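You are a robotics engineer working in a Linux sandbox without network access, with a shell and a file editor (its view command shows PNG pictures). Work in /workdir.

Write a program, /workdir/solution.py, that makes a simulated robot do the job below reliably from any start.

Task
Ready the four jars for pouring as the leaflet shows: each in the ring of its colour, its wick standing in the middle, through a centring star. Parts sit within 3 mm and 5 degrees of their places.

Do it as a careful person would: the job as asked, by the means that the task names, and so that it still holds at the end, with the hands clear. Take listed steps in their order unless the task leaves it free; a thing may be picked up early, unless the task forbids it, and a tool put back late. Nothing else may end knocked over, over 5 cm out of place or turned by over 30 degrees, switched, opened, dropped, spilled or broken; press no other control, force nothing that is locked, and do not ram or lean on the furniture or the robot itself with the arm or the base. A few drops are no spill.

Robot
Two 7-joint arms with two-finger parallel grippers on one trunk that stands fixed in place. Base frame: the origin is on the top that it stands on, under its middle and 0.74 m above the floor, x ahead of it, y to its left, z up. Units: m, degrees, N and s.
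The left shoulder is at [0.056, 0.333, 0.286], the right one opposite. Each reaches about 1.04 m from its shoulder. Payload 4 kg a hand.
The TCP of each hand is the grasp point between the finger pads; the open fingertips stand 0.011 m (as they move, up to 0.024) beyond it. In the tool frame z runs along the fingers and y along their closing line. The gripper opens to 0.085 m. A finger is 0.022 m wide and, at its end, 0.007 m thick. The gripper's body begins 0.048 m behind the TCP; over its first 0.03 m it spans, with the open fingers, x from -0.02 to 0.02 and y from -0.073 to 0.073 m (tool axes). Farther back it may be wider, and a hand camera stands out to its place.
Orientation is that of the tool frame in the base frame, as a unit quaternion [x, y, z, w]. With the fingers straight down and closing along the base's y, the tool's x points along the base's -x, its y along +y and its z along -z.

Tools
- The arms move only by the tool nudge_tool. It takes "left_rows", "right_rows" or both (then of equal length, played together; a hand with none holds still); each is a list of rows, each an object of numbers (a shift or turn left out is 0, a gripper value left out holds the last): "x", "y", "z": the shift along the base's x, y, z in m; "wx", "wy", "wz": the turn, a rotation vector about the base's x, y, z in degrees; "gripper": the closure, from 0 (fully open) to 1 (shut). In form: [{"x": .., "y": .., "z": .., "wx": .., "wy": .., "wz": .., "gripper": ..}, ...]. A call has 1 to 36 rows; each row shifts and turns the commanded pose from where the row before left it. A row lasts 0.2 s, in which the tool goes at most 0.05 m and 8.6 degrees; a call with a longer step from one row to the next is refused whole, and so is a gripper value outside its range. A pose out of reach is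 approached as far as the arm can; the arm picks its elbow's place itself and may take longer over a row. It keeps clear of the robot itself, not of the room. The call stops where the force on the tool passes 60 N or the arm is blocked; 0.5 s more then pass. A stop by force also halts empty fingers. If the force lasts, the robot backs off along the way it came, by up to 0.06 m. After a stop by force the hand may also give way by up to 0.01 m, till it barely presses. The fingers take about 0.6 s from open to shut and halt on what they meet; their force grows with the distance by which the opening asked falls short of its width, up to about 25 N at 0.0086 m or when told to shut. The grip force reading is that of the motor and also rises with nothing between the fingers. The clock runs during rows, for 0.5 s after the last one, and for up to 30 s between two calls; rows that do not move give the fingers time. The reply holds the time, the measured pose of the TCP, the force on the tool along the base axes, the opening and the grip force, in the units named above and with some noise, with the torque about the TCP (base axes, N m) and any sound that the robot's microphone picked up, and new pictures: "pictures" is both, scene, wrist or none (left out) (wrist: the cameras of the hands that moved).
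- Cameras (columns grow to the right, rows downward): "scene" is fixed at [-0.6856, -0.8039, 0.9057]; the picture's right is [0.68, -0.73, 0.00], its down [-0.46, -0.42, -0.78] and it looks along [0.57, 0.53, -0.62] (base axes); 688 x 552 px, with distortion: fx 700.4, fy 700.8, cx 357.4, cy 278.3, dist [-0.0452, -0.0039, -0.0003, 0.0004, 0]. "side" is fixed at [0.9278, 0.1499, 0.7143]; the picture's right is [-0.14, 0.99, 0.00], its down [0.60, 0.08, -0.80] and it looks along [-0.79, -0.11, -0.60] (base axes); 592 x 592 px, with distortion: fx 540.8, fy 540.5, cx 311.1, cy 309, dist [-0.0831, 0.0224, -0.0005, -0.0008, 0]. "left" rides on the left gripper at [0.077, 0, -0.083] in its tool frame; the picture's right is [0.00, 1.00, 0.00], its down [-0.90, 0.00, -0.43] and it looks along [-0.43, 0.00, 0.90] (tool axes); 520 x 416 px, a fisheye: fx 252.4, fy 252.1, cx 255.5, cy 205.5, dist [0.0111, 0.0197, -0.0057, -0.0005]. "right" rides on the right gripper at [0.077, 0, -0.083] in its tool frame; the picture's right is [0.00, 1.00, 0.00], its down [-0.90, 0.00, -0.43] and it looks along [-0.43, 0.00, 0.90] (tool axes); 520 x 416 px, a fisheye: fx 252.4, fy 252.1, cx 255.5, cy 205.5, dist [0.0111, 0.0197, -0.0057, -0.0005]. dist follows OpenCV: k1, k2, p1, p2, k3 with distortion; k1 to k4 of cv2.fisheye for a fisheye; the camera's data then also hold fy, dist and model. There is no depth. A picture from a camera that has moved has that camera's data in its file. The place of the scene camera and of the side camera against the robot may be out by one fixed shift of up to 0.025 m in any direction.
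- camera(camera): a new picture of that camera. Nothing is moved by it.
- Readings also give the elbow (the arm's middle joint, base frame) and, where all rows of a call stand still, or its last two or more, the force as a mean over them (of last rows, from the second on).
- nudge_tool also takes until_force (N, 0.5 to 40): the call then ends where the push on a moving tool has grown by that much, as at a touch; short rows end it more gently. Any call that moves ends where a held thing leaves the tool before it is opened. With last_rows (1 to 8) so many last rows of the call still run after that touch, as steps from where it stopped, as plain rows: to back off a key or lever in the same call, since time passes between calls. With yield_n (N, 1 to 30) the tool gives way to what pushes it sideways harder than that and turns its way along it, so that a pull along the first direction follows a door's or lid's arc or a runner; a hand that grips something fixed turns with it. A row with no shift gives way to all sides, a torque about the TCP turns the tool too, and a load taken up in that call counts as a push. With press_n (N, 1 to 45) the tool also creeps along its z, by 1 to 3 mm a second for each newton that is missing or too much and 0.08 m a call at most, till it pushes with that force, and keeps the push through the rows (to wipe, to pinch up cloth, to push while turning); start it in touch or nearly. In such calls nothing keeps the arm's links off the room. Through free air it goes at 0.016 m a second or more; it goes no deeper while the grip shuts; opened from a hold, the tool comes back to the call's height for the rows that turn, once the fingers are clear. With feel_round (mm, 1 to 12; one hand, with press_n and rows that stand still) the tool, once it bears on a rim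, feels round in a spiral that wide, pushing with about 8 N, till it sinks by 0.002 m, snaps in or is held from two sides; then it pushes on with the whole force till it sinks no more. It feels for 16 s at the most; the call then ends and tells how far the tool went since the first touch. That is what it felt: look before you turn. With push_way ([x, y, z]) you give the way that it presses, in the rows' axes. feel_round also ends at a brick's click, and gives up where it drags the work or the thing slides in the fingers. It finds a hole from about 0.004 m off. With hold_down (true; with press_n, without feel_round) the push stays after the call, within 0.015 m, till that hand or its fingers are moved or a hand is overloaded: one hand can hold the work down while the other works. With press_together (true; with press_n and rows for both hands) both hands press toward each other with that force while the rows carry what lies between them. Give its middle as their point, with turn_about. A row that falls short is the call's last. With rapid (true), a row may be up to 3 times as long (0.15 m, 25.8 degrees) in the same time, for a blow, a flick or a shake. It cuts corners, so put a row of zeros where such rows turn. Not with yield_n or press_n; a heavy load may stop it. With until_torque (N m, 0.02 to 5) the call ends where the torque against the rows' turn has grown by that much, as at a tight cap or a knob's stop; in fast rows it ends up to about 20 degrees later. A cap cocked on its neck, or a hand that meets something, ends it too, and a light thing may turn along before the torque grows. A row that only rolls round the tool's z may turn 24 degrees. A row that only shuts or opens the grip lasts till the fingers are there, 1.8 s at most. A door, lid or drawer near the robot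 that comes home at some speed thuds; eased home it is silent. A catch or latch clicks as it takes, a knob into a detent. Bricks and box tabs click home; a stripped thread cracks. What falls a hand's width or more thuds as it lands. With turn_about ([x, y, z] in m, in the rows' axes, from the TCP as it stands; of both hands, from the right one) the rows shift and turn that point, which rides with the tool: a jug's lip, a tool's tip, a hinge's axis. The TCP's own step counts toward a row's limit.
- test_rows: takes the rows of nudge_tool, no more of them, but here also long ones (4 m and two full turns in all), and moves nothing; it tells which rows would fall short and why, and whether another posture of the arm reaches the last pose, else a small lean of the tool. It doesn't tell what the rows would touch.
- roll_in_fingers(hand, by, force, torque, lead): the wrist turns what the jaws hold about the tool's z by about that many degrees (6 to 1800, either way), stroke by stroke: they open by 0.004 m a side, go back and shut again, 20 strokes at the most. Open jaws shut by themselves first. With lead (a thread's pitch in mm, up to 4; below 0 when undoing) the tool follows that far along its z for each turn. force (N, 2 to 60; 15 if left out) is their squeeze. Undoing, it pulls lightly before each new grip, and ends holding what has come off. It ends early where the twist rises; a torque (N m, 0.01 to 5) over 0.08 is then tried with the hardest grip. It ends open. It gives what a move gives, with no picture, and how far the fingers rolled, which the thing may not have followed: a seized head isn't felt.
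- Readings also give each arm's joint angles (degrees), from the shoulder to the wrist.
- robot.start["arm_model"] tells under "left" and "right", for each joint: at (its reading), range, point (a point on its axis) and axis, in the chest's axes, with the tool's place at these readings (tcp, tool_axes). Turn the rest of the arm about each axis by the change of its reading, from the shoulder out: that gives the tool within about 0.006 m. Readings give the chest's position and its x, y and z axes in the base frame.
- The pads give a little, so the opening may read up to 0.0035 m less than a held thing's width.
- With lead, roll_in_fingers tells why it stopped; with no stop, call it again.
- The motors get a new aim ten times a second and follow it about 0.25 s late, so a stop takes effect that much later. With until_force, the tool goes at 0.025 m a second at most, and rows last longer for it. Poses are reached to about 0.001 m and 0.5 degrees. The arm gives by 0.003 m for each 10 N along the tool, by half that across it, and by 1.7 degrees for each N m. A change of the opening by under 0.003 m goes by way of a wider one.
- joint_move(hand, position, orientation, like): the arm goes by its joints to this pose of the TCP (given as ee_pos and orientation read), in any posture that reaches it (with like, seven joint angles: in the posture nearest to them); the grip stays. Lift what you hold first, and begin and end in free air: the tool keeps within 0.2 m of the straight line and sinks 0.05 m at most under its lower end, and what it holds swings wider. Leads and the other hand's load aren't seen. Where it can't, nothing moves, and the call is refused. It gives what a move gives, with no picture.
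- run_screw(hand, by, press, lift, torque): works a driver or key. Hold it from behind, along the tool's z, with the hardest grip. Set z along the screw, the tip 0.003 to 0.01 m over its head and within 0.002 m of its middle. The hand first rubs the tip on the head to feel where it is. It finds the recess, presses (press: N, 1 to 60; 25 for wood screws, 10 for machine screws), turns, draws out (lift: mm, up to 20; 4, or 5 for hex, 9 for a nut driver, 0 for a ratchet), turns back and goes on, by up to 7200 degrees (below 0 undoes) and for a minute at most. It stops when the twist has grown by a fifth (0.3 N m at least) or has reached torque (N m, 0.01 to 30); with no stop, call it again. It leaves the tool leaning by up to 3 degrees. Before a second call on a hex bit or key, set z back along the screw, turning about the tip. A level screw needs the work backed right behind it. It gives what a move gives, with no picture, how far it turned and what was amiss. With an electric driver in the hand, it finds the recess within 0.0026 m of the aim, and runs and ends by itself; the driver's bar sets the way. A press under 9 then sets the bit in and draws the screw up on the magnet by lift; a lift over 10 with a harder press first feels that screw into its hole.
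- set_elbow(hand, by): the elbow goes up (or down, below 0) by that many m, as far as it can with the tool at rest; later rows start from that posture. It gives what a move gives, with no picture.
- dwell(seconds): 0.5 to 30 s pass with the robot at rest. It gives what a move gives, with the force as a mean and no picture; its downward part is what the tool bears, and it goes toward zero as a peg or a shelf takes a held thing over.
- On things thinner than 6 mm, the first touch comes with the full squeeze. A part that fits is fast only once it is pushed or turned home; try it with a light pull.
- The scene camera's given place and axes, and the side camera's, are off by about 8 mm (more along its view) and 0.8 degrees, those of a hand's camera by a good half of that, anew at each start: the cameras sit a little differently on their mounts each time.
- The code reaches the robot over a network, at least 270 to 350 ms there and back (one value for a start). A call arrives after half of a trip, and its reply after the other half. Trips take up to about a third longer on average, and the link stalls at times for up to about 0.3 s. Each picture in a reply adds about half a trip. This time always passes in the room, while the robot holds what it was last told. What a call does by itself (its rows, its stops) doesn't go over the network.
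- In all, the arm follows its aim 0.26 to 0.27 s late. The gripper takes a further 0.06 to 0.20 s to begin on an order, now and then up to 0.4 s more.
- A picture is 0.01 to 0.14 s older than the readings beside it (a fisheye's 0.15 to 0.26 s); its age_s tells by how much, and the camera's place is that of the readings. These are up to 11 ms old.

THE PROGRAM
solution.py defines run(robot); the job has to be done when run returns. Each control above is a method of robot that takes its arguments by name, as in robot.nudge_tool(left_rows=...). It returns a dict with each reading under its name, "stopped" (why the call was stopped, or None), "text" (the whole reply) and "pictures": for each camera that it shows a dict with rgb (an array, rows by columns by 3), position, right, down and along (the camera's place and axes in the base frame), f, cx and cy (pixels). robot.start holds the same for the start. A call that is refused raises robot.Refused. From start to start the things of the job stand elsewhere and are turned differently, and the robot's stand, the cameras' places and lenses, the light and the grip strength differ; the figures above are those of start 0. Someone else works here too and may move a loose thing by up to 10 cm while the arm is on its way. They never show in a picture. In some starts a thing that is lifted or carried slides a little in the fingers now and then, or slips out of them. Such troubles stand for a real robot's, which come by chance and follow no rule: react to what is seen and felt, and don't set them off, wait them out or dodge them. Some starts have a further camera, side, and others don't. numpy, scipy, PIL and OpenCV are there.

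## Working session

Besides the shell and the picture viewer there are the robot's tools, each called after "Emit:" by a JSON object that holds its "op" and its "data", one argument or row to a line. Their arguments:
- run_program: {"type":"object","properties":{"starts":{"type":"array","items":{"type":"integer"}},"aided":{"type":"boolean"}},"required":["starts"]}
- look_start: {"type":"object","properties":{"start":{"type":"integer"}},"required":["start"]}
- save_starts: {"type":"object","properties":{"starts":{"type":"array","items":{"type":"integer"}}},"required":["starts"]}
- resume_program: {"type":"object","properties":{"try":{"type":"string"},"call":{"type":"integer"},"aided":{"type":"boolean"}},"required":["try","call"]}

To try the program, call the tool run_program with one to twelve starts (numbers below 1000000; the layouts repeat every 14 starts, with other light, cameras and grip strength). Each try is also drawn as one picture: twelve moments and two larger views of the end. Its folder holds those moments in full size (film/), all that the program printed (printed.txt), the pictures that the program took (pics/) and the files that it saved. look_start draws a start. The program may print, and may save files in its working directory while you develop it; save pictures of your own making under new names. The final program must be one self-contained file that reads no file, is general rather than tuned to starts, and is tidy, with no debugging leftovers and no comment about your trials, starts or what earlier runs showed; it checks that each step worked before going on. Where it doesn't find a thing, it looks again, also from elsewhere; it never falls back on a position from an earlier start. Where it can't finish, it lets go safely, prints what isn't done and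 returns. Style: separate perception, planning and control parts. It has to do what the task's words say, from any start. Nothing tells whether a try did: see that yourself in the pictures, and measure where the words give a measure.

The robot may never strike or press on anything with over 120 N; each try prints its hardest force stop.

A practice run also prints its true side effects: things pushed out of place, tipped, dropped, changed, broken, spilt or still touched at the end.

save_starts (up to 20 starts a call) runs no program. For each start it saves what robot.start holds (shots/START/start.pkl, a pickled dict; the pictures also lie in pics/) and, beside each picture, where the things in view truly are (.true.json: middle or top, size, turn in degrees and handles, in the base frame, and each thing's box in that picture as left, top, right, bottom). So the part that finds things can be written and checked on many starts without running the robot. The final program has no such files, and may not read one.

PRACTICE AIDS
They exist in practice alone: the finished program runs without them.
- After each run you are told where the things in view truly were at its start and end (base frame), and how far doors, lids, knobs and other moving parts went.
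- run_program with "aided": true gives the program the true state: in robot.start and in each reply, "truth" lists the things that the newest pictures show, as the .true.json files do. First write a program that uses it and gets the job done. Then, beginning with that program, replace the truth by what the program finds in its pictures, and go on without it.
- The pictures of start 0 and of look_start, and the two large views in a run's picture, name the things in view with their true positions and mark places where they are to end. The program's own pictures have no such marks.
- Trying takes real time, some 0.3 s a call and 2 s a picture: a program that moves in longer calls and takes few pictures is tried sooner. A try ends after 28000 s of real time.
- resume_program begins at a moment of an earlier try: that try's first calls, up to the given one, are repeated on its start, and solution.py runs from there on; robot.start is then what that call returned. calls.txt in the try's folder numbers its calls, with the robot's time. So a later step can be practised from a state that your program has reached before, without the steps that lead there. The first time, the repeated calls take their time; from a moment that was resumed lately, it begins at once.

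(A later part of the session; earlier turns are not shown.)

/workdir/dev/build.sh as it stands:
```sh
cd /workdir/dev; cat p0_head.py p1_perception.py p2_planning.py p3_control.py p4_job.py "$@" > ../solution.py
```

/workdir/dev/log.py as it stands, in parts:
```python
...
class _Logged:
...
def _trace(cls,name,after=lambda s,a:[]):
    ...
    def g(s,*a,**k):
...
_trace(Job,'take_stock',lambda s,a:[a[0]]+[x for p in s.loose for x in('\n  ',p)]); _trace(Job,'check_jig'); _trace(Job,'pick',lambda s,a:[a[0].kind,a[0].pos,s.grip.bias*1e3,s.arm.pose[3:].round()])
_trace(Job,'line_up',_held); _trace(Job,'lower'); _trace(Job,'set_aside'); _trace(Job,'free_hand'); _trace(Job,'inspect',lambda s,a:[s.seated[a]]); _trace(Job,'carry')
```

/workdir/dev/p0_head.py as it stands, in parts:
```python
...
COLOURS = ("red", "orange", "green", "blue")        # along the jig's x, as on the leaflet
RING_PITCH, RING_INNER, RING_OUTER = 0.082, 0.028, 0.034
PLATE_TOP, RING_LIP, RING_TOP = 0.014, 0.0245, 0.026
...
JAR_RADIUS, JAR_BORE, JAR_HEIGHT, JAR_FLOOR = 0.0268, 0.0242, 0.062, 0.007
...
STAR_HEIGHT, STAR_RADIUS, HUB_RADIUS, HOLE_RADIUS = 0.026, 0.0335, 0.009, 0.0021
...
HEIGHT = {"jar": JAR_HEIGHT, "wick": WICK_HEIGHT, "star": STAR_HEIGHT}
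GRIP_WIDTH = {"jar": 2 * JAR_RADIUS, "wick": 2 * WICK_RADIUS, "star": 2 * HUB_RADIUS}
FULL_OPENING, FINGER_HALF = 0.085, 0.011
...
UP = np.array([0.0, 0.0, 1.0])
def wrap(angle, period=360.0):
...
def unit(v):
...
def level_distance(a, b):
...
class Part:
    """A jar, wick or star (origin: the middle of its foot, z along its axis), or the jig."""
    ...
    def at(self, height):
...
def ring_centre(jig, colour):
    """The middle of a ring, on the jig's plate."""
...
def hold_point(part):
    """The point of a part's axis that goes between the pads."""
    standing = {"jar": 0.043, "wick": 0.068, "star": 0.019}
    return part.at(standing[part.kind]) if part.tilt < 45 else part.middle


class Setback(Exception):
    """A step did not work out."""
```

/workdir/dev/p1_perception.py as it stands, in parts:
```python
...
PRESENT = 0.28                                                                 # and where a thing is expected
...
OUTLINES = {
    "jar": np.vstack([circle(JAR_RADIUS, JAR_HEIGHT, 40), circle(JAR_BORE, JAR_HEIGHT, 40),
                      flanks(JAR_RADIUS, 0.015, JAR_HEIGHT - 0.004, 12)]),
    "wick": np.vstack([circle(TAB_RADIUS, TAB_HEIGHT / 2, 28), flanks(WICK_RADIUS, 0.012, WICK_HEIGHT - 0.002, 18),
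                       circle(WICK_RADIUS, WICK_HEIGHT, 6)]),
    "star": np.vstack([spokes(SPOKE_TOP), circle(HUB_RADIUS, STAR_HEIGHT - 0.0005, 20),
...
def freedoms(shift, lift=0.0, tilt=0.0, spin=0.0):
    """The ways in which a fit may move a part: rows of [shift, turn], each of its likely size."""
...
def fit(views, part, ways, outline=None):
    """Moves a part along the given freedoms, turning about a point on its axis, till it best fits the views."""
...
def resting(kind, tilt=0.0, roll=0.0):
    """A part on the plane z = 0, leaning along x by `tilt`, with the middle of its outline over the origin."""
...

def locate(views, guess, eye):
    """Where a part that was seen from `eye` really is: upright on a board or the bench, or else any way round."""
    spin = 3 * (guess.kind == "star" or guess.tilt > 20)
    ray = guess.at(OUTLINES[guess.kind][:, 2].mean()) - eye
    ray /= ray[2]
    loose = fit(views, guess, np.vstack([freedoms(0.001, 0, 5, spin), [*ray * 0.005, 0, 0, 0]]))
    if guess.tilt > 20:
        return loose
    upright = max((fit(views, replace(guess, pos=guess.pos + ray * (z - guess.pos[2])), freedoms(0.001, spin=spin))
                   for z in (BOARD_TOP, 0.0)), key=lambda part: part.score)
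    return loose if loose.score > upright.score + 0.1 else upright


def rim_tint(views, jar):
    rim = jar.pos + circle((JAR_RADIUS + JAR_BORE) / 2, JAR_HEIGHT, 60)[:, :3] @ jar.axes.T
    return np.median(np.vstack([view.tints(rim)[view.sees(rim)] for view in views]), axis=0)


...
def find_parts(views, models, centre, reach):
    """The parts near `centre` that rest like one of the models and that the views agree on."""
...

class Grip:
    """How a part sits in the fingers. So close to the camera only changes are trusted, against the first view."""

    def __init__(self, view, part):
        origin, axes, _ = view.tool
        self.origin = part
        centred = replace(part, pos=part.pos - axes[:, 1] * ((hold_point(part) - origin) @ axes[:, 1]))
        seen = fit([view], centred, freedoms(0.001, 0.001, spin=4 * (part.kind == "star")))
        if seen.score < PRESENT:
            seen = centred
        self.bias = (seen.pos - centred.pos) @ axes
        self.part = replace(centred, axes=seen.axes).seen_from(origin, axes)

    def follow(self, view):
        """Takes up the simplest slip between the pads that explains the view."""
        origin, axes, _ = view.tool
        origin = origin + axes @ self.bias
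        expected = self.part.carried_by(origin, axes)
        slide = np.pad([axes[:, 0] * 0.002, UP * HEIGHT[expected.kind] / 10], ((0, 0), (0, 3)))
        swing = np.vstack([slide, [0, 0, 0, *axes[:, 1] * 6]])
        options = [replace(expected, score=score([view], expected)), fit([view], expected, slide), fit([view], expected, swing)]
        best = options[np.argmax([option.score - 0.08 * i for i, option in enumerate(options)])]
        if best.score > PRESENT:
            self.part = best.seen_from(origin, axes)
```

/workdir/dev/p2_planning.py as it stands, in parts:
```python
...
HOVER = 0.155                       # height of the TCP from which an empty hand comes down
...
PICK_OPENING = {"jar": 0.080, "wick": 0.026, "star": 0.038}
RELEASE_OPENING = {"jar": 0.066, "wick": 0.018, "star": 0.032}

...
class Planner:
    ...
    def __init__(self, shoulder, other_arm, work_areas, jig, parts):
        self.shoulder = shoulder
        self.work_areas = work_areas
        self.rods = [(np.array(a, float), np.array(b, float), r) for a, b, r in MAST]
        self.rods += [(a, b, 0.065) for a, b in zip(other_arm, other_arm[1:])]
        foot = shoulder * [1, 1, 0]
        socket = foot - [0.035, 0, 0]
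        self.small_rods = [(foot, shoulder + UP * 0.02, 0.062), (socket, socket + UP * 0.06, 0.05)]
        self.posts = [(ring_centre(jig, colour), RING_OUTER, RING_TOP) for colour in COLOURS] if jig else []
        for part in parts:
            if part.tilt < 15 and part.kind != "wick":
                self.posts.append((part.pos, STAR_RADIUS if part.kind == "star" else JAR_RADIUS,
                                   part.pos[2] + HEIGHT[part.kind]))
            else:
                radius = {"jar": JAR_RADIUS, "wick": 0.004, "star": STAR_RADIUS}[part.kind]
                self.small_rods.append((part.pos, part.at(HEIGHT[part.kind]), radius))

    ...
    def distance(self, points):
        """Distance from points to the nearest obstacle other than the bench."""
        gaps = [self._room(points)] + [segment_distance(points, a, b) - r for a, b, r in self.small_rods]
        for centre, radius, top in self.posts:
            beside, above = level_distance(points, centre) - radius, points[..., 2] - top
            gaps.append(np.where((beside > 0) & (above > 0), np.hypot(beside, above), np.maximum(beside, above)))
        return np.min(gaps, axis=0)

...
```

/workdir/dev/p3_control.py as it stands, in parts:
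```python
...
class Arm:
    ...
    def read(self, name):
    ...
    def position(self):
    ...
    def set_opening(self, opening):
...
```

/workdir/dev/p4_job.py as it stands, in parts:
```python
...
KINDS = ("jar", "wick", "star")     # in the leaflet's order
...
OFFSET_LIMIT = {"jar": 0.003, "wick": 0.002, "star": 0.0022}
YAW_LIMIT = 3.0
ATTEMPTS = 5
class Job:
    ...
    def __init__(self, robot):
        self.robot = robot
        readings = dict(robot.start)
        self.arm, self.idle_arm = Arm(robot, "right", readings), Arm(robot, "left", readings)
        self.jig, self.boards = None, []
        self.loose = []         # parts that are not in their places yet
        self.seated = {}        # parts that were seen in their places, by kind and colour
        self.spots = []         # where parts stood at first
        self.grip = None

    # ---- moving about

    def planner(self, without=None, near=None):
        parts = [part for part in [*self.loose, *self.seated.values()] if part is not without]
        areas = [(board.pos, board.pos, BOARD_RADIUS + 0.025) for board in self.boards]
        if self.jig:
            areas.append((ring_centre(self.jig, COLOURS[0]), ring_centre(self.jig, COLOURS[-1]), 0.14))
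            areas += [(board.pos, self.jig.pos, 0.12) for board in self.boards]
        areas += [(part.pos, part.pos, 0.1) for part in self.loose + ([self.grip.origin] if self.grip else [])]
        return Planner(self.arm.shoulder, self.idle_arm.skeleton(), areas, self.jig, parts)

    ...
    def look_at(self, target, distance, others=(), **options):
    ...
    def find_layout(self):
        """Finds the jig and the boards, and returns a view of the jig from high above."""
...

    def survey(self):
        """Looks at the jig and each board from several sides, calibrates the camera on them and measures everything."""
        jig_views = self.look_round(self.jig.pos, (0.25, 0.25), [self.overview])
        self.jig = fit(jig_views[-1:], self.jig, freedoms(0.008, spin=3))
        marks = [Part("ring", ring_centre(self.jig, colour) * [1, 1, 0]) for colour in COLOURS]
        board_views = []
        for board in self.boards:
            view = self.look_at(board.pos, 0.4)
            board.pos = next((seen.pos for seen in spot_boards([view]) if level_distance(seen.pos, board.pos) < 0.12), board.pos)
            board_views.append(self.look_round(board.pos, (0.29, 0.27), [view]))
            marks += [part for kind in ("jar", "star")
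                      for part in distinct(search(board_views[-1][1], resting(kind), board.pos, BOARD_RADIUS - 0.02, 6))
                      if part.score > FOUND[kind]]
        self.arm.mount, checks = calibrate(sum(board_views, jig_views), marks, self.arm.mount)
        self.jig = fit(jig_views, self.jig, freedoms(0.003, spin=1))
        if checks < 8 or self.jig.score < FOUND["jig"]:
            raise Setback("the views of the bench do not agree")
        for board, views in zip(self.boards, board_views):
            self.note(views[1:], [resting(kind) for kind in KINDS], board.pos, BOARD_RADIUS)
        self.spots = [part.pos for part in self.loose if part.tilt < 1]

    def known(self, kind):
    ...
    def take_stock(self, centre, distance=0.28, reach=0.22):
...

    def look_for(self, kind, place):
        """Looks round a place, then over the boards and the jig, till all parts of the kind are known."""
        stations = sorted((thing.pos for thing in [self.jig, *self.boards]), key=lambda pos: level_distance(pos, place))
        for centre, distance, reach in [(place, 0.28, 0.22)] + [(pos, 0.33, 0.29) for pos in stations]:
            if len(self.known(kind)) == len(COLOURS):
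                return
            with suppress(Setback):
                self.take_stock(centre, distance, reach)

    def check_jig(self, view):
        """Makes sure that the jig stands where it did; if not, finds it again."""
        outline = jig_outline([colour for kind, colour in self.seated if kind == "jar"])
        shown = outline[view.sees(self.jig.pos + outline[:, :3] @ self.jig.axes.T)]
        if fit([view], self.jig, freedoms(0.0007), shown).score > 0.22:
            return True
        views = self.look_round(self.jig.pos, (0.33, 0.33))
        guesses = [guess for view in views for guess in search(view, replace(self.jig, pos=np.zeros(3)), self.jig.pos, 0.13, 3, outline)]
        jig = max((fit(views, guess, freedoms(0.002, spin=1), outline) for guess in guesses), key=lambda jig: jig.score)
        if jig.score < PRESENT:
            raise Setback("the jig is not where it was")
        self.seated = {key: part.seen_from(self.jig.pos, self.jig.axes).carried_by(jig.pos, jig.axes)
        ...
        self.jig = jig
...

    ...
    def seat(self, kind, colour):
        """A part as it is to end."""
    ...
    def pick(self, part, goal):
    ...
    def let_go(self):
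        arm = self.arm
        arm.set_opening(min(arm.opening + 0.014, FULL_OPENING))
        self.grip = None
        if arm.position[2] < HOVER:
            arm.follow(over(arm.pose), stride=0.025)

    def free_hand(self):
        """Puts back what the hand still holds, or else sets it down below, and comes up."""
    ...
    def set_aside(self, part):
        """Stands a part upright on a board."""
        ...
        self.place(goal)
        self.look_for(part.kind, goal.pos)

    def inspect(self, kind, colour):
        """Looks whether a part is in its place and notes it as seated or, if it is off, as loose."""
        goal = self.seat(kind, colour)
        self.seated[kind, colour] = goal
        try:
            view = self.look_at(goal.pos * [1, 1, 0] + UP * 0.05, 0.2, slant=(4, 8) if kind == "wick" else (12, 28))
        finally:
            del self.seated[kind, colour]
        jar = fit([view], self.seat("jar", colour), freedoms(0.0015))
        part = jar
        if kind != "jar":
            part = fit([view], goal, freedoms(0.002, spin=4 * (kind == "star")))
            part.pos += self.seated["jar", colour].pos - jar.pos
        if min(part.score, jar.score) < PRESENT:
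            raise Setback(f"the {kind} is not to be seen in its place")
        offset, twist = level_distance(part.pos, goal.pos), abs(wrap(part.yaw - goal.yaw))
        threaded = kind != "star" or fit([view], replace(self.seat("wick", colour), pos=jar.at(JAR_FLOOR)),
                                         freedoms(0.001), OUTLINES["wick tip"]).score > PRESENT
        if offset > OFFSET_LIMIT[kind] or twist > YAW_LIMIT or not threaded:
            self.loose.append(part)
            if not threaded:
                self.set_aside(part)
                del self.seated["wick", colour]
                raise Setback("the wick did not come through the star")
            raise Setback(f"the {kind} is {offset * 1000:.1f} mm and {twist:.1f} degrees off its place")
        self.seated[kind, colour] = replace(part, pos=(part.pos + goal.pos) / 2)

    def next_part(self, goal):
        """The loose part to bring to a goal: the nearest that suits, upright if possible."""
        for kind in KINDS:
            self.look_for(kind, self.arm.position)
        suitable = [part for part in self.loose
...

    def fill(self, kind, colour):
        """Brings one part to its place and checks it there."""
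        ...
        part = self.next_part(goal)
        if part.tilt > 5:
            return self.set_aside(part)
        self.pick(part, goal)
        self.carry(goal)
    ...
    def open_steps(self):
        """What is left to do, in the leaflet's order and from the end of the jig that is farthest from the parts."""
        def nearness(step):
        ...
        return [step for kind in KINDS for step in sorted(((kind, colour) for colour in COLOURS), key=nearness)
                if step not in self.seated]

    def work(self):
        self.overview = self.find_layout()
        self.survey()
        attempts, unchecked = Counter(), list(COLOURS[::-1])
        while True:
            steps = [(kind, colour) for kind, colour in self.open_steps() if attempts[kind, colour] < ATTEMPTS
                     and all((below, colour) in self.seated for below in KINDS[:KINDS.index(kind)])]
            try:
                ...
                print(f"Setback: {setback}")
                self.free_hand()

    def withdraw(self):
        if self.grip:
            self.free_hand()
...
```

Emit:
{"op": "run_program", "data": {
  "starts": [0,7],
  "aided": true
}}

```text
start 0: the program ran to its end; ended at 290 s after 176 calls; force stops 0; side effects: none; picture: runs/009_start0/film.png
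truly, at the start (base frame, m): pouring jig middle [0.047, -0.132, 0.014], turned 43.0 degrees; class jar middle [-0.179, -0.319, 0.04], turned 47.0 degrees; tabbed wick middle [0.361, 0.014, 0.057], turned 54.0 degrees; centring star middle [0.397, 0.074, 0.022], turned 54.0 degrees; class jar middle [-0.165, -0.481, 0.04], turned 47.0 degrees; tabbed wick middle [0.308, 0.053, 0.057], turned 54.0 degrees; centring star middle [0.384, 0.167, 0.022], turned 79.0 degrees; class jar middle [-0.254, -0.4, 0.04], turned 47.0 degrees; tabbed wick middle [0.255, 0.093, 0.057], turned 54.0 degrees; centring star middle [0.29, 0.147, 0.022], turned 104.0 degrees; class jar middle [-0.091, -0.4, 0.04], turned 47.0 degrees; tabbed wick middle [0.202, 0.132, 0.057], turned 54.0 degrees; centring star middle [0.28, 0.24, 0.022], turned 129.0 degrees; wick board middle [0.32, 0.125, 0.005], turned 54.0 degrees
truly, at the end (base frame, m): pouring jig middle [0.047, -0.132, 0.014], turned 43.0 degrees; class jar middle [-0.044, -0.216, 0.045], turned 11.0 degrees; tabbed wick middle [0.361, 0.014, 0.057], turned 54.0 degrees; centring star middle [0.397, 0.074, 0.022], turned 54.0 degrees; class jar middle [0.018, -0.159, 0.045], turned -69.0 degrees; tabbed wick middle [0.308, 0.053, 0.057], turned 54.0 degrees; centring star middle [0.384, 0.167, 0.022], turned 79.0 degrees; class jar middle [0.077, -0.104, 0.045], turned -57.0 degrees; tabbed wick middle [0.255, 0.093, 0.057], turned 54.0 degrees; centring star middle [0.29, 0.147, 0.022], turned 104.0 degrees; class jar middle [0.137, -0.048, 0.045], turned -119.0 degrees; tabbed wick middle [0.202, 0.132, 0.057], turned 54.0 degrees; centring star middle [0.28, 0.24, 0.022], turned 129.0 degrees; wicking leaflet middle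 [-0.258, 0.026, 0.133], turned 38.0 degrees
real 379 cpu 32

start 7: the program ran to its end; ended at 278 s after 176 calls; force stops 0; side effects: none; picture: runs/009_start7/film.png
truly, at the start (base frame, m): pouring jig middle [0.5, 0.015, 0.014], turned 133.0 degrees; class jar middle [0.646, -0.247, 0.04], turned 137.0 degrees; tabbed wick middle [0.352, 0.229, 0.057], turned 132.0 degrees; centring star middle [0.301, 0.277, 0.022], turned 132.0 degrees; class jar middle [0.808, -0.234, 0.04], turned 137.0 degrees; tabbed wick middle [0.303, 0.185, 0.057], turned 132.0 degrees; centring star middle [0.207, 0.283, 0.022], turned 157.0 degrees; class jar middle [0.726, -0.322, 0.04], turned 137.0 degrees; tabbed wick middle [0.254, 0.141, 0.057], turned 132.0 degrees; centring star middle [0.207, 0.186, 0.022], turned -178.0 degrees; class jar middle [0.728, -0.159, 0.04], turned 137.0 degrees; tabbed wick middle [0.205, 0.097, 0.057], turned 132.0 degrees; centring star middle [0.114, 0.195, 0.022], turned -153.0 degrees; wicking leaflet middle [0.273, -0.226, 0.133], turned 140.0 degrees; wick board middle [0.235, 0.211, 0.005], turned 132.0 degrees
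truly, at the end (base frame, m): pouring jig middle [0.5, 0.015, 0.014], turned 133.0 degrees; class jar middle [0.585, -0.074, 0.045], turned 150.0 degrees; tabbed wick middle [0.352, 0.229, 0.057], turned 132.0 degrees; centring star middle [0.301, 0.277, 0.022], turned 132.0 degrees; class jar middle [0.528, -0.013, 0.045], turned 110.0 degrees; tabbed wick middle [0.303, 0.185, 0.057], turned 132.0 degrees; centring star middle [0.207, 0.283, 0.022], turned 157.0 degrees; class jar middle [0.472, 0.046, 0.045], turned -150.0 degrees; tabbed wick middle [0.254, 0.141, 0.057], turned 132.0 degrees; centring star middle [0.207, 0.186, 0.022], turned -178.0 degrees; class jar middle [0.417, 0.105, 0.045], turned 171.0 degrees; tabbed wick middle [0.205, 0.097, 0.057], turned 132.0 degrees; centring star middle [0.114, 0.195, 0.022], turned -153.0 degrees; wicking leaflet middle [0.273, -0.226, 0.133], turned 140.0 degrees; wick board middle [0.235, 0.211, 0.005], turned 132.0 degrees
real 370 cpu 26
```

```bash
cd /workdir && cut -c1-190 runs/009_start0/out.txt | head -64; tail -3 runs/009_start0/out.txt | cut -c1-150; grep Setb runs/009_start7/out.txt | uniq -c
```

```text
4 6.6 find_layout <jig  [ 0.05 -0.13  0.  ] t0 s0.99 err[3. 2. 0.] tt0 y2.0> <board  [0.315 0.115 0.009] t0 s0.79> <board  [-0.15  -0.385  0.009] t0 s0.68> 
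30 50.5 survey [ 78.066  -1.669 -85.2   -19.619 -19.656  88.161] <jig  [ 0.0467 -0.132   0.    ] t0 s0.85 err[-0.3 -0.   0. ] tt0 y-0.0> 
   <star  [0.2965 0.1488 0.009 ] t0 s0.67 err[ 0.1  0.2 -0. ] tt0 y-0.1> 
   <star  [0.3911 0.1661 0.009 ] t0 s0.67 err[0.6 0.4 0. ] tt0 y-0.3> 
   <star  [0.4029 0.0706 0.009 ] t0 s0.66 err[ 0.6  0.5 -0. ] tt0 y-0.3> 
   <star  [0.2847 0.2442 0.009 ] t0 s0.66 err[-0.5  0.  -0. ] tt0 y-0.1> 
   <wick  [0.2019 0.1312 0.009 ] t0 s0.79 err[-0.1 -0.8  0. ] tt0> 
   <wick  [0.3083 0.0531 0.009 ] t0 s0.73 err[0.3 0.1 0. ] tt0> 
   <wick  [0.3615 0.0139 0.009 ] t0 s0.70 err[ 0.5 -0.1  0. ] tt0> 
   <wick  [0.2554 0.0933 0.0117] t1 s0.70 err[0.4 0.3 2.7] tt0> 
   <jar orange [-0.1647 -0.4816  0.009 ] t0 s0.88 err[ 0.3 -0.6  0. ] tt0> 
   <jar blue [-0.0905 -0.4007  0.009 ] t0 s0.87 err[ 0.5 -0.7  0. ] tt0> 
   <jar green [-0.2532 -0.4001  0.009 ] t0 s0.84 err[ 0.8 -0.1  0. ] tt0> 
   <jar red [-0.1786 -0.3194  0.009 ] t0 s0.83 err[ 0.4 -0.4  0. ] tt0> 
38 70.2 pick jar [-0.091 -0.401  0.009] [-3.231  1.64   1.611] [-163.  -20.] 
40 77.9 carry 
41 77.9 check_jig True
43 80.4 line_up <jar blue [ 0.1359 -0.048   0.0415] t1 s0.40 err[-0.1 -0.   0.5] tt1> [ 30. -20.] 0.0534 
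52 92.2 lower -0.0002
57 98.0 inspect <jar blue [ 0.1367 -0.0482  0.014 ] t0 s0.77 err[-0.3 -0.2  0. ] tt0> 
66 114.8 pick jar [-0.253 -0.4    0.009] [-0.26   1.116 -0.429] [177.  -8.] 
68 121.9 carry 
69 121.9 check_jig True
71 124.4 line_up <jar green [ 0.0763 -0.1039  0.0408] t0 s0.49 err[ 0.3 -0.9  0.8] tt0> [70. -8.] 0.0529 
77 132.9 lower 0.0003
82 138.7 inspect <jar green [ 0.0768 -0.1039  0.014 ] t0 s0.80 err[-0.2  0.1  0. ] tt0> 
92 155.6 pick jar [-0.165 -0.481  0.009] [-2.462  1.39   1.196] [167. -24.] 
94 161.1 carry 
95 161.1 check_jig True
97 163.6 line_up <jar orange [ 0.016  -0.1604  0.042 ] t0 s0.35 err[-1.  -0.4  0. ] tt0> [ 50. -24.] 0.0536 
103 172.0 lower -0.0001
108 178.0 inspect <jar orange [ 0.0172 -0.1598  0.014 ] t0 s0.78 err[-0.8 -0.8  0. ] tt0> 
118 196.0 pick jar [-0.179 -0.319  0.009] [-2.796  1.968  0.56 ] [-153.  -28.] 
120 198.6 carry 
121 198.6 check_jig True
123 201.0 line_up <jar red [-0.044  -0.2164  0.0406] t1 s0.51 err[ 1.  -0.4  0.6] tt1> [170. -28.] 0.0542 
128 208.3 lower 0.0003
133 213.8 inspect <jar red [-0.0435 -0.2157  0.014 ] t0 s0.78 err[0.5 0.3 0. ] tt0> 
133 213.8 pick FAILED <wick  [0.2019 0.1312 0.009 ] t0 s0.79 err[-0.1 -0.8  0. ] tt0> <wick red [-0.0435 -0.2157  0.021 ] t0 s0.00>
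Setback: there is no clear way within reach
135 218.1 free_hand 
135 218.1 pick FAILED <wick  [0.2019 0.1312 0.009 ] t0 s0.79 err[-0.1 -0.8  0. ] tt0> <wick red [-0.0435 -0.2157  0.021 ] t0 s0.00>
Setback: there is no clear way within reach
137 221.8 free_hand 
137 221.8 pick FAILED <wick  [0.2019 0.1312 0.009 ] t0 s0.79 err[-0.1 -0.8  0. ] tt0> <wick red [-0.0435 -0.2157  0.021 ] t0 s0.00>
Setback: there is no clear way within reach
139 225.3 free_hand 
139 225.3 pick FAILED <wick  [0.2019 0.1312 0.009 ] t0 s0.79 err[-0.1 -0.8  0. ] tt0> <wick red [-0.0435 -0.2157  0.021 ] t0 s0.00>
Setback: there is no clear way within reach
141 228.8 free_hand 
141 228.8 pick FAILED <wick  [0.2019 0.1312 0.009 ] t0 s0.79 err[-0.1 -0.8  0. ] tt0> <wick red [-0.0435 -0.2157  0.021 ] t0 s0.00>
Setback: there is no clear way within reach
143 232.3 free_hand 
143 232.3 pick FAILED <wick  [0.2019 0.1312 0.009 ] t0 s0.79 err[-0.1 -0.8  0. ] tt0> <wick orange [ 0.0172 -0.1598  0.021 ] t0 s0.00>
Setback: there is no clear way within reach
145 235.9 free_hand 
145 235.9 pick FAILED <wick  [0.2019 0.1312 0.009 ] t0 s0.79 err[-0.1 -0.8  0. ] tt0> <wick orange [ 0.0172 -0.1598  0.021 ] t0 s0.00>
Setback: there is no clear way within reach
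147 239.4 free_hand 
147 239.4 pick FAILED <wick  [0.2019 0.1312 0.009 ] t0 s0.79 err[-0.1 -0.8  0. ] tt0> <wick orange [ 0.0172 -0.1598  0.021 ] t0 s0.00>
Setback: there is no clear way within reach
149 242.9 free_hand 
149 242.9 pick FAILED <wick  [0.2019 0.1312 0.009 ] t0 s0.79 err[-0.1 -0.8  0. ] tt0> <wick orange [ 0.0172 -0.1598  0.021 ] t0 s0.00>
Setback: there is no clear way within reach
Setback: there is no clear way within reach
173 285.9 free_hand 
Not done: the wick of the red ring, the wick of the orange ring, the wick of the green ring, the wick of the blue ring, the star of the red ring, the 
     20 Setback: there is no clear way within reach
```

```bash
cd /workdir && python - <<'E'
def sub(f,*pairs):
    s=open(f).read()
    for a,b in zip(pairs[::2],pairs[1::2]):
        if isinstance(a,tuple):
            i=s.index(a[0]); j=s.index(a[1],i+1); s=s[:i]+b+s[j:]
        else:
            assert a in s,a; s=s.replace(a,b)
    open(f,'w').write(s)
import inspect
open('dev/ed.py','w').write('''def sub(f,*pairs):
    """replace text a by b; a tuple (from, upto) replaces that span"""
    f='/workdir/dev/'+f; s=open(f).read()
    for a,b in zip(pairs[::2],pairs[1::2]):
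        if isinstance(a,tuple):
            i=s.index(a[0]); j=s.index(a[1],i+1); s=s[:i]+b+s[j:]
        else:
            assert a in s,a; s=s.replace(a,b)
    open(f,'w').write(s)
''')
E
cat > tmp/e.py <<'E'
import sys; sys.path.insert(0,'/workdir/dev'); from ed import sub
sub('p0_head.py','"wick": 0.068,','"wick": 0.077,')
sub('p1_perception.py',('def locate(','def rim_tint'),'''def locate(views, guess, eye):
    """Where a part that was seen from `eye` really is: upright on a level surface if that fits, or else any way round."""
    spin = 3 * (guess.kind == "star" or guess.tilt > 1)
    height = OUTLINES[guess.kind][:, 2].mean()
    loose = fit(views, guess, np.vstack([freedoms(0.001, 0, 5, spin), [*unit(guess.at(height) - eye) * 0.006, 0, 0, 0]]))
    if guess.tilt > 1:
        return loose
    foot = loose.at(height) - UP * height
    upright = max((fit(views, replace(guess, pos=np.append(foot[:2], z)), freedoms(0.0015, spin=spin))
                   for z in (guess.pos[2], 0.0, PLATE_TOP)), key=lambda part: part.score + 0.03 * (part.pos[2] == guess.pos[2]))
    apart = loose.tilt > 4 or abs(loose.pos[2] - upright.pos[2]) > 0.004
    return loose if apart and loose.score > upright.score + 0.08 else upright


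''','class Grip:','''def see_in_place(view, goal, jar):
    """The part near its goal, measured against its jar's rim; a star counts only with a wick standing out of it."""
    rim = fit([view], jar, freedoms(0.0015))
    if goal.kind == "jar":
        return rim
    part = fit([view], goal, freedoms(0.002, spin=4 * (goal.kind == "star")))
    scores = [part.score, rim.score]
    if goal.kind == "star":
        wick = Part("wick", np.append(part.pos[:2], jar.at(JAR_FLOOR)[2]))
        scores.append(fit([view], wick, freedoms(0.0006), OUTLINES["wick tip"]).score)
    return replace(part, pos=part.pos + jar.pos - rim.pos, score=min(scores))


class Grip:''',"(part.pos[2] == guess.pos[2])","np.isclose(part.pos[2], guess.pos[2])")
sub('p2_planning.py','RELEASE_OPENING = {"jar": 0.066, "wick": 0.018, "star": 0.032}','RELEASE_OPENING = {kind: width + 0.013 for kind, width in GRIP_WIDTH.items()}',
'(ring_centre(jig, colour), RING_OUTER, RING_TOP)','(ring_centre(jig, colour), 0, RING_OUTER, RING_TOP)',
'''                self.posts.append((part.pos, STAR_RADIUS if part.kind == "star" else JAR_RADIUS,
                                   part.pos[2] + HEIGHT[part.kind]))''','''                radii = (0, STAR_RADIUS) if part.kind == "star" else (JAR_BORE, JAR_RADIUS)
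                self.posts.append((part.pos, *radii, part.pos[2] + HEIGHT[part.kind]))''',
'''        for centre, radius, top in self.posts:
            beside, above = level_distance(points, centre) - radius, points[..., 2] - top''','''        for centre, bore, radius, top in self.posts:
            away, above = level_distance(points, centre), points[..., 2] - top
            beside = np.maximum(away - radius, bore - away)''')
sub('p4_job.py',"def planner(self, without=None, near=None)","def planner(self, without=None)",
("    def look_for(","    def check_jig"),'''    def all_known(self):
        return len(self.loose) + len(self.seated) + self.lost >= len(KINDS) * len(COLOURS)

    def recount(self, place):
        """Looks round a place, then over the boards and the jig and into the jars, till every part is known."""
        stations = sorted((thing.pos for thing in [self.jig, *self.boards]), key=lambda pos: level_distance(pos, place))
        for centre, distance, reach in [(place, 0.28, 0.22)] + [(pos, 0.33, 0.29) for pos in stations]:
            if not self.all_known():
                with suppress(Setback):
                    self.take_stock(centre, distance, reach)
        for kind, colour in self.open_steps():
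            if kind == "wick" and len(self.known(kind)) < len(COLOURS) and not self.all_known():
                with suppress(Setback):
                    self.inspect(kind, colour)
        self.lost = len(KINDS) * len(COLOURS) - len(self.loose) - len(self.seated)

''',"        self.grip = None\n\n    # ---- moving","        self.lost = 0           # parts that the last search did not find\n        self.grip = None\n\n    # ---- moving",
"self.look_for(part.kind, goal.pos)","self.recount(goal.pos)",
'''        arm.set_opening(min(arm.opening + 0.014, FULL_OPENING))
        self.grip = None
        if arm.position[2] < HOVER:''','''        arm.set_opening(RELEASE_OPENING[self.grip.part.kind] if self.grip else min(arm.opening + 0.013, FULL_OPENING))
        self.grip = None
        if arm.position[2] < HOVER - 0.005:''',
("    def inspect(","    def fill("),'''    def inspect(self, kind, colour):
        """Looks, from up to three sides, whether a part is in its place; if it is off, it is noted as loose."""
        goal, views = self.seat(kind, colour), []
        self.seated[kind, colour] = goal
        with suppress(Setback):
            while len(views) < 3:
                views.append(self.look_at(goal.middle, 0.2, views, slant=(4, 10) if kind == "wick" else (14, 30)))
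                part = see_in_place(views[-1], goal, self.seated["jar", colour])
                if (part.score > PRESENT and level_distance(part.pos, goal.pos) < OFFSET_LIMIT[kind]
                        and abs(wrap(part.yaw - goal.yaw)) < YAW_LIMIT):
                    self.seated[kind, colour] = replace(part, pos=(part.pos + goal.pos) / 2)
                    return
        del self.seated[kind, colour]
        models = [resting(kind, tilt) for tilt in ((0, 15, 24, 33) if kind == "wick" else [0])]
        found = [part for part in find_parts(views, models, goal.pos, 0.035) if level_distance(part.pos, goal.pos) < 0.035]
        self.loose += [replace(part, colour=colour) for part in found[:1]]
        raise Setback(f"the {kind} of the {colour} ring does not sit right")

    def next_part(self, goal):
        """The loose part to bring to a goal: the nearest that suits."""
        for again in (False, True):
            if again:
                self.lost = 0
                self.recount(self.arm.position)
            suitable = [part for part in self.loose
                        if part.kind == goal.kind and (part.kind != "jar" or part.colour == goal.colour)]
            if suitable:
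                return min(suitable, key=lambda part: level_distance(part.pos, goal.pos))
        raise Setback(f"no {goal.kind} for the {goal.colour} ring was found")

''',
'''        if part.tilt > 5:
            return self.set_aside(part)
        self.pick(part, goal)''','''        if kind == "star" and level_distance(part.pos, goal.pos) < JAR_RADIUS:
            self.set_aside(part)
            return self.inspect("wick", colour)
        if part.tilt > 5:
            return self.set_aside(part)
        self.pick(part, goal)''',
'''        """What is left to do, in''','''        """What can be done next, in''',
'''                if step not in self.seated]
''','''                if step not in self.seated and all((below, step[1]) in self.seated for below in KINDS[:KINDS.index(kind)])]
''',
'''            steps = [(kind, colour) for kind, colour in self.open_steps() if attempts[kind, colour] < ATTEMPTS
                     and all((below, colour) in self.seated for below in KINDS[:KINDS.index(kind)])]''','''            steps = [step for step in self.open_steps() if attempts[step] < ATTEMPTS]''',
'''                self.free_hand()

    def withdraw''','''                self.free_hand()
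                self.recount(self.arm.position)

    def withdraw''',
"        self.overview = self.find_layout()\n        self.survey()\n","        self.survey(self.find_layout())\n        self.recount(self.arm.position)\n","def survey(self):","def survey(self, overview):","[self.overview]","[overview]","shown).score > 0.22","shown).score > 0.2")
sub('log.py',"lambda s,a:[s.seated[a]]); _trace(Job,'carry')","lambda s,a:[s.seated[a]])\n_sip=see_in_place\ndef see_in_place(v,g,j):\n    p=_sip(v,g,j); print('    seen',((p.pos-g.pos)*1e3).round(1)[:2],round(wrap(p.yaw-g.yaw),1),round(p.score,2)); return p")
E
python tmp/e.py && sh dev/build.sh log.py && python -c "import solution"
```

```text
(no output)
```

Emit:
{"op": "run_program", "data": {
  "starts": [0,7,18,23,27,6],
  "aided": true
}}

```text
start 0: the program ran to its end; ended at 586 s after 383 calls; force stops 0; side effects: none; picture: runs/010_start0/film.png
truly, at the start (base frame, m): pouring jig middle [0.047, -0.132, 0.014], turned 43.0 degrees; class jar middle [-0.179, -0.319, 0.04], turned 47.0 degrees; tabbed wick middle [0.361, 0.014, 0.057], turned 54.0 degrees; centring star middle [0.397, 0.074, 0.022], turned 54.0 degrees; class jar middle [-0.165, -0.481, 0.04], turned 47.0 degrees; tabbed wick middle [0.308, 0.053, 0.057], turned 54.0 degrees; centring star middle [0.384, 0.167, 0.022], turned 79.0 degrees; class jar middle [-0.254, -0.4, 0.04], turned 47.0 degrees; tabbed wick middle [0.255, 0.093, 0.057], turned 54.0 degrees; centring star middle [0.29, 0.147, 0.022], turned 104.0 degrees; class jar middle [-0.091, -0.4, 0.04], turned 47.0 degrees; tabbed wick middle [0.202, 0.132, 0.057], turned 54.0 degrees; centring star middle [0.28, 0.24, 0.022], turned 129.0 degrees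; wick board middle [0.32, 0.125, 0.005], turned 54.0 degrees
truly, at the end (base frame, m): pouring jig middle [0.047, -0.132, 0.014], turned 43.0 degrees; class jar middle [-0.044, -0.215, 0.045], turned 10.0 degrees; tabbed wick middle [0.137, -0.048, 0.069], turned 78.0 degrees; centring star middle [0.011, -0.155, 0.081], turned 43.0 degrees; class jar middle [0.016, -0.16, 0.045], turned -70.0 degrees; tabbed wick middle [0.076, -0.104, 0.069], turned 45.0 degrees; centring star middle [0.133, -0.044, 0.081], turned 43.0 degrees; class jar middle [0.077, -0.104, 0.045], turned -60.0 degrees; tabbed wick middle [0.016, -0.16, 0.069], turned 58.0 degrees; centring star middle [-0.047, -0.22, 0.081], turned 162.0 degrees; class jar middle [0.138, -0.048, 0.045], turned -117.0 degrees; tabbed wick middle [-0.044, -0.215, 0.069], turned 131.0 degrees; centring star middle [0.074, -0.11, 0.081], turned 161.0 degrees; wicking leaflet middle [-0.258, 0.026, 0.133], turned 38.0 degrees
real 1084 cpu 57

start 7: the program ran to its end; ended at 561 s after 388 calls; force stops 0; side effects: none; picture: runs/010_start7/film.png
truly, at the start (base frame, m): pouring jig middle [0.5, 0.015, 0.014], turned 133.0 degrees; class jar middle [0.646, -0.247, 0.04], turned 137.0 degrees; tabbed wick middle [0.352, 0.229, 0.057], turned 132.0 degrees; centring star middle [0.301, 0.277, 0.022], turned 132.0 degrees; class jar middle [0.808, -0.234, 0.04], turned 137.0 degrees; tabbed wick middle [0.303, 0.185, 0.057], turned 132.0 degrees; centring star middle [0.207, 0.283, 0.022], turned 157.0 degrees; class jar middle [0.726, -0.322, 0.04], turned 137.0 degrees; tabbed wick middle [0.254, 0.141, 0.057], turned 132.0 degrees; centring star middle [0.207, 0.186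, 0.022], turned -178.0 degrees; class jar middle [0.728, -0.159, 0.04], turned 137.0 degrees; tabbed wick middle [0.205, 0.097, 0.057], turned 132.0 degrees; centring star middle [0.114, 0.195, 0.022], turned -153.0 degrees; wicking leaflet middle [0.273, -0.226, 0.133], turned 140.0 degrees; wick board middle [0.235, 0.211, 0.005], turned 132.0 degrees
truly, at the end (base frame, m): pouring jig middle [0.5, 0.015, 0.014], turned 133.0 degrees; class jar middle [0.584, -0.074, 0.045], turned 140.0 degrees; tabbed wick middle [0.584, -0.073, 0.069], turned 96.0 degrees; centring star middle [0.579, -0.079, 0.081], turned 133.0 degrees; class jar middle [0.529, -0.014, 0.045], turned 120.0 degrees; tabbed wick middle [0.529, -0.014, 0.069], turned 97.0 degrees; centring star middle [0.479, 0.044, 0.081], turned -106.0 degrees; class jar middle [0.473, 0.046, 0.045], turned 160.0 degrees; tabbed wick middle [0.473, 0.046, 0.069], turned 107.0 degrees; centring star middle [0.526, -0.019, 0.081], turned 134.0 degrees; class jar middle [0.415, 0.105, 0.045], turned 171.0 degrees; tabbed wick middle [0.416, 0.105, 0.069], turned 117.0 degrees; centring star middle [0.421, 0.104, 0.081], turned -106.0 degrees; wicking leaflet middle [0.273, -0.226, 0.133], turned 140.0 degrees; wick board middle [0.235, 0.211, 0.005], turned 132.0 degrees
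real 958 cpu 37

start 18: the program ran to its end; ended at 701 s after 510 calls; force stops 0; side effects: none; picture: runs/010_start18/film.png
truly, at the start (base frame, m): pouring jig middle [-0.003, -0.185, 0.014], turned 47.0 degrees; class jar middle [-0.223, -0.337, 0.04], turned 49.0 degrees; tabbed wick middle [0.269, -0.049, 0.057], turned 49.0 degrees; centring star middle [0.31, 0.008, 0.022], turned 49.0 degrees; class jar middle [-0.206, -0.499, 0.04], turned 49.0 degrees; tabbed wick middle [0.219, -0.006, 0.057], turned 49.0 degrees; centring star middle [0.305, 0.102, 0.022], turned 74.0 degrees; class jar middle [-0.296, -0.419, 0.04], turned 49.0 degrees; tabbed wick middle [0.169, 0.037, 0.057], turned 49.0 degrees; centring star middle [0.209, 0.089, 0.022], turned 99.0 degrees; class jar middle [-0.133, -0.416, 0.04], turned 49.0 degrees; tabbed wick middle [0.119, 0.081, 0.057], turned 49.0 degrees; centring star middle [0.206, 0.183, 0.022], turned 124.0 degrees; wick board middle [0.237, 0.065, 0.005], turned 49.0 degrees
truly, at the end (base frame, m): pouring jig middle [-0.003, -0.185, 0.014], turned 47.0 degrees; class jar middle [-0.087, -0.276, 0.045], turned 26.0 degrees; tabbed wick middle [0.269, -0.049, 0.057], turned 49.0 degrees; centring star middle [0.02, -0.151, 0.081], turned 47.0 degrees; class jar middle [-0.206, -0.497, 0.04], turned 35.0 degrees; tabbed wick middle [0.025, -0.155, 0.069], turned 58.0 degrees; centring star middle [0.076, -0.09, 0.081], turned 48.0 degrees; class jar middle [0.025, -0.156, 0.045], turned -64.0 degrees; tabbed wick middle [-0.088, -0.275, 0.069], turned 109.0 degrees; centring star middle [-0.09, -0.282, 0.081], turned 168.0 degrees; class jar middle [0.08, -0.095, 0.045],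 turned -74.0 degrees; tabbed wick middle [0.08, -0.095, 0.069], turned 55.0 degrees; centring star middle [0.206, 0.183, 0.022], turned 124.0 degrees; wicking leaflet middle [-0.287, 0.034, 0.133], turned 42.0 degrees; jar board middle [-0.215, -0.418, 0.005], turned 49.0 degrees
real 1228 cpu 89

start 23: the program ran to its end; ended at 858 s after 414 calls; force stops 0; side effects: none; picture: runs/010_start23/film.png
truly, at the start (base frame, m): pouring jig middle [0.481, -0.03, 0.014], turned 134.0 degrees; class jar middle [0.676, -0.274, 0.04], turned 141.0 degrees; tabbed wick middle [0.37, 0.246, 0.057], turned 134.0 degrees; centring star middle [0.317, 0.291, 0.022], turned 134.0 degrees; class jar middle [0.837, -0.25, 0.04], turned 141.0 degrees; tabbed wick middle [0.322, 0.2, 0.057], turned 134.0 degrees; centring star middle [0.223, 0.295, 0.022], turned 159.0 degrees; class jar middle [0.761, -0.343, 0.04], turned 141.0 degrees; tabbed wick middle [0.275, 0.154, 0.057], turned 134.0 degrees; centring star middle [0.227, 0.198, 0.022], turned -176.0 degrees; class jar middle [0.752, -0.181, 0.04], turned 141.0 degrees; tabbed wick middle [0.227, 0.109, 0.057], turned 134.0 degrees; centring star middle [0.133, 0.204, 0.022], turned -151.0 degrees; wicking leaflet middle [0.252, -0.194, 0.133], turned 143.0 degrees; wick board middle [0.254, 0.224, 0.005], turned 134.0 degrees
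truly, at the end (base frame, m): pouring jig middle [0.481, -0.03, 0.014], turned 134.0 degrees; class jar middle [0.566, -0.119, 0.045], turned 144.0 degrees; tabbed wick middle [0.37, 0.246, 0.057], turned 134.0 degrees; centring star middle [0.508, -0.052, 0.081], turned 13.0 degrees; class jar middle [0.51, -0.059, 0.045], turned 165.0 degrees; tabbed wick middle [0.509, -0.059, 0.069], turned 99.0 degrees; centring star middle [0.392, 0.057, 0.081], turned 133.0 degrees; class jar middle [0.627, -0.049, 0.027], turned -159.0 degrees; tabbed wick middle [0.566, -0.119, 0.069], turned 92.0 degrees; centring star middle [0.563, -0.123, 0.081], turned 134.0 degrees; class jar middle [0.397, 0.06, 0.045], turned 175.0 degrees; tabbed wick middle [0.398, 0.061, 0.069], turned 121.0 degrees; centring star middle [0.133, 0.204, 0.022], turned -151.0 degrees; wicking leaflet middle [0.252, -0.194, 0.133], turned 143.0 degrees
real 1449 cpu 275

start 27: the program ran to its end; ended at 661 s after 434 calls; force stops 0; side effects: none; picture: runs/010_start27/film.png
truly, at the start (base frame, m): pouring jig middle [0.055, -0.136, 0.014], turned 43.0 degrees; class jar middle [-0.207, -0.311, 0.04], turned 49.0 degrees; tabbed wick middle [0.323, -0.008, 0.057], turned 48.0 degrees; centring star middle [0.365, 0.049, 0.022], turned 48.0 degrees; class jar middle [-0.188, -0.472, 0.04], turned 49.0 degrees; tabbed wick middle [0.274, 0.036, 0.057], turned 48.0 degrees; centring star middle [0.361, 0.143, 0.022], turned 73.0 degrees; class jar middle [-0.279, -0.394, 0.04], turned 49.0 degrees; tabbed wick middle [0.225, 0.08, 0.057], turned 48.0 degrees; centring star middle [0.265, 0.131, 0.022], turned 98.0 degrees; class jar middle [-0.116, -0.389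, 0.04], turned 49.0 degrees; tabbed wick middle [0.176, 0.124, 0.057], turned 48.0 degrees; centring star middle [0.263, 0.225, 0.022], turned 123.0 degrees; wick board middle [0.293, 0.107, 0.005], turned 48.0 degrees
truly, at the end (base frame, m): pouring jig middle [0.055, -0.136, 0.014], turned 43.0 degrees; class jar middle [-0.035, -0.219, 0.045], turned 12.0 degrees; tabbed wick middle [0.145, -0.053, 0.069], turned 72.0 degrees; centring star middle [0.02, -0.16, 0.081], turned 43.0 degrees; class jar middle [0.025, -0.165, 0.045], turned -68.0 degrees; tabbed wick middle [0.024, -0.164, 0.069], turned 91.0 degrees; centring star middle [0.08, -0.102, 0.081], turned 41.0 degrees; class jar middle [0.084, -0.108, 0.045], turned -58.0 degrees; tabbed wick middle [-0.035, -0.219, 0.069], turned 42.0 degrees; centring star middle [-0.037, -0.225, 0.081], turned 164.0 degrees; class jar middle [0.144, -0.053, 0.045], turned -107.0 degrees; tabbed wick middle [0.084, -0.108, 0.069], turned 69.0 degrees; centring star middle [0.143, -0.06, 0.081], turned 162.0 degrees; wicking leaflet middle [-0.242, 0.081, 0.133], turned 45.0 degrees
real 1170 cpu 54

start 6: the program ran to its end; ended at 583 s after 383 calls; force stops 0; side effects: none; picture: runs/010_start6/film.png
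truly, at the start (base frame, m): pouring jig middle [0.058, -0.133, 0.014], turned 56.0 degrees; class jar middle [-0.175, -0.324, 0.04], turned 44.0 degrees; tabbed wick middle [0.31, -0.036, 0.057], turned 37.0 degrees; centring star middle [0.362, 0.011, 0.022], turned 37.0 degrees; class jar middle [-0.17, -0.487, 0.04], turned 44.0 degrees; tabbed wick middle [0.271, 0.017, 0.057], turned 37.0 degrees; centring star middle [0.377, 0.103, 0.022], turned 62.0 degrees; class jar middle [-0.254, -0.401, 0.04], turned 44.0 degrees; tabbed wick middle [0.231, 0.07, 0.057], turned 37.0 degrees; centring star middle [0.281, 0.112, 0.022], turned 87.0 degrees; class jar middle [-0.091, -0.41, 0.04], turned 44.0 degrees; tabbed wick middle [0.192, 0.123, 0.057], turned 37.0 degrees; centring star middle [0.298, 0.204, 0.022], turned 112.0 degrees; wick board middle [0.303, 0.082, 0.005], turned 37.0 degrees
truly, at the end (base frame, m): pouring jig middle [0.058, -0.133, 0.014], turned 56.0 degrees; class jar middle [-0.011, -0.233, 0.045], turned 31.0 degrees; tabbed wick middle [-0.011, -0.233, 0.069], turned 149.0 degrees; centring star middle [-0.018, -0.229, 0.081], turned 55.0 degrees; class jar middle [0.036, -0.166, 0.045], turned -79.0 degrees; tabbed wick middle [0.037, -0.166, 0.069], turned 42.0 degrees; centring star middle [0.076, -0.094, 0.081], turned 55.0 degrees; class jar middle [0.081, -0.098, 0.045], turned -60.0 degrees; tabbed wick middle [0.082, -0.097, 0.069], turned 42.0 degrees; centring star middle [0.036, -0.172, 0.081], turned 177.0 degrees; class jar middle [0.128, -0.031, 0.045], turned -140.0 degrees; tabbed wick middle [0.127, -0.031, 0.069], turned 39.0 degrees; centring star middle [0.126, -0.036, 0.081], turned 176.0 degrees; wicking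 leaflet middle [-0.239, 0.046, 0.133], turned 33.0 degrees
real 1081 cpu 61
```

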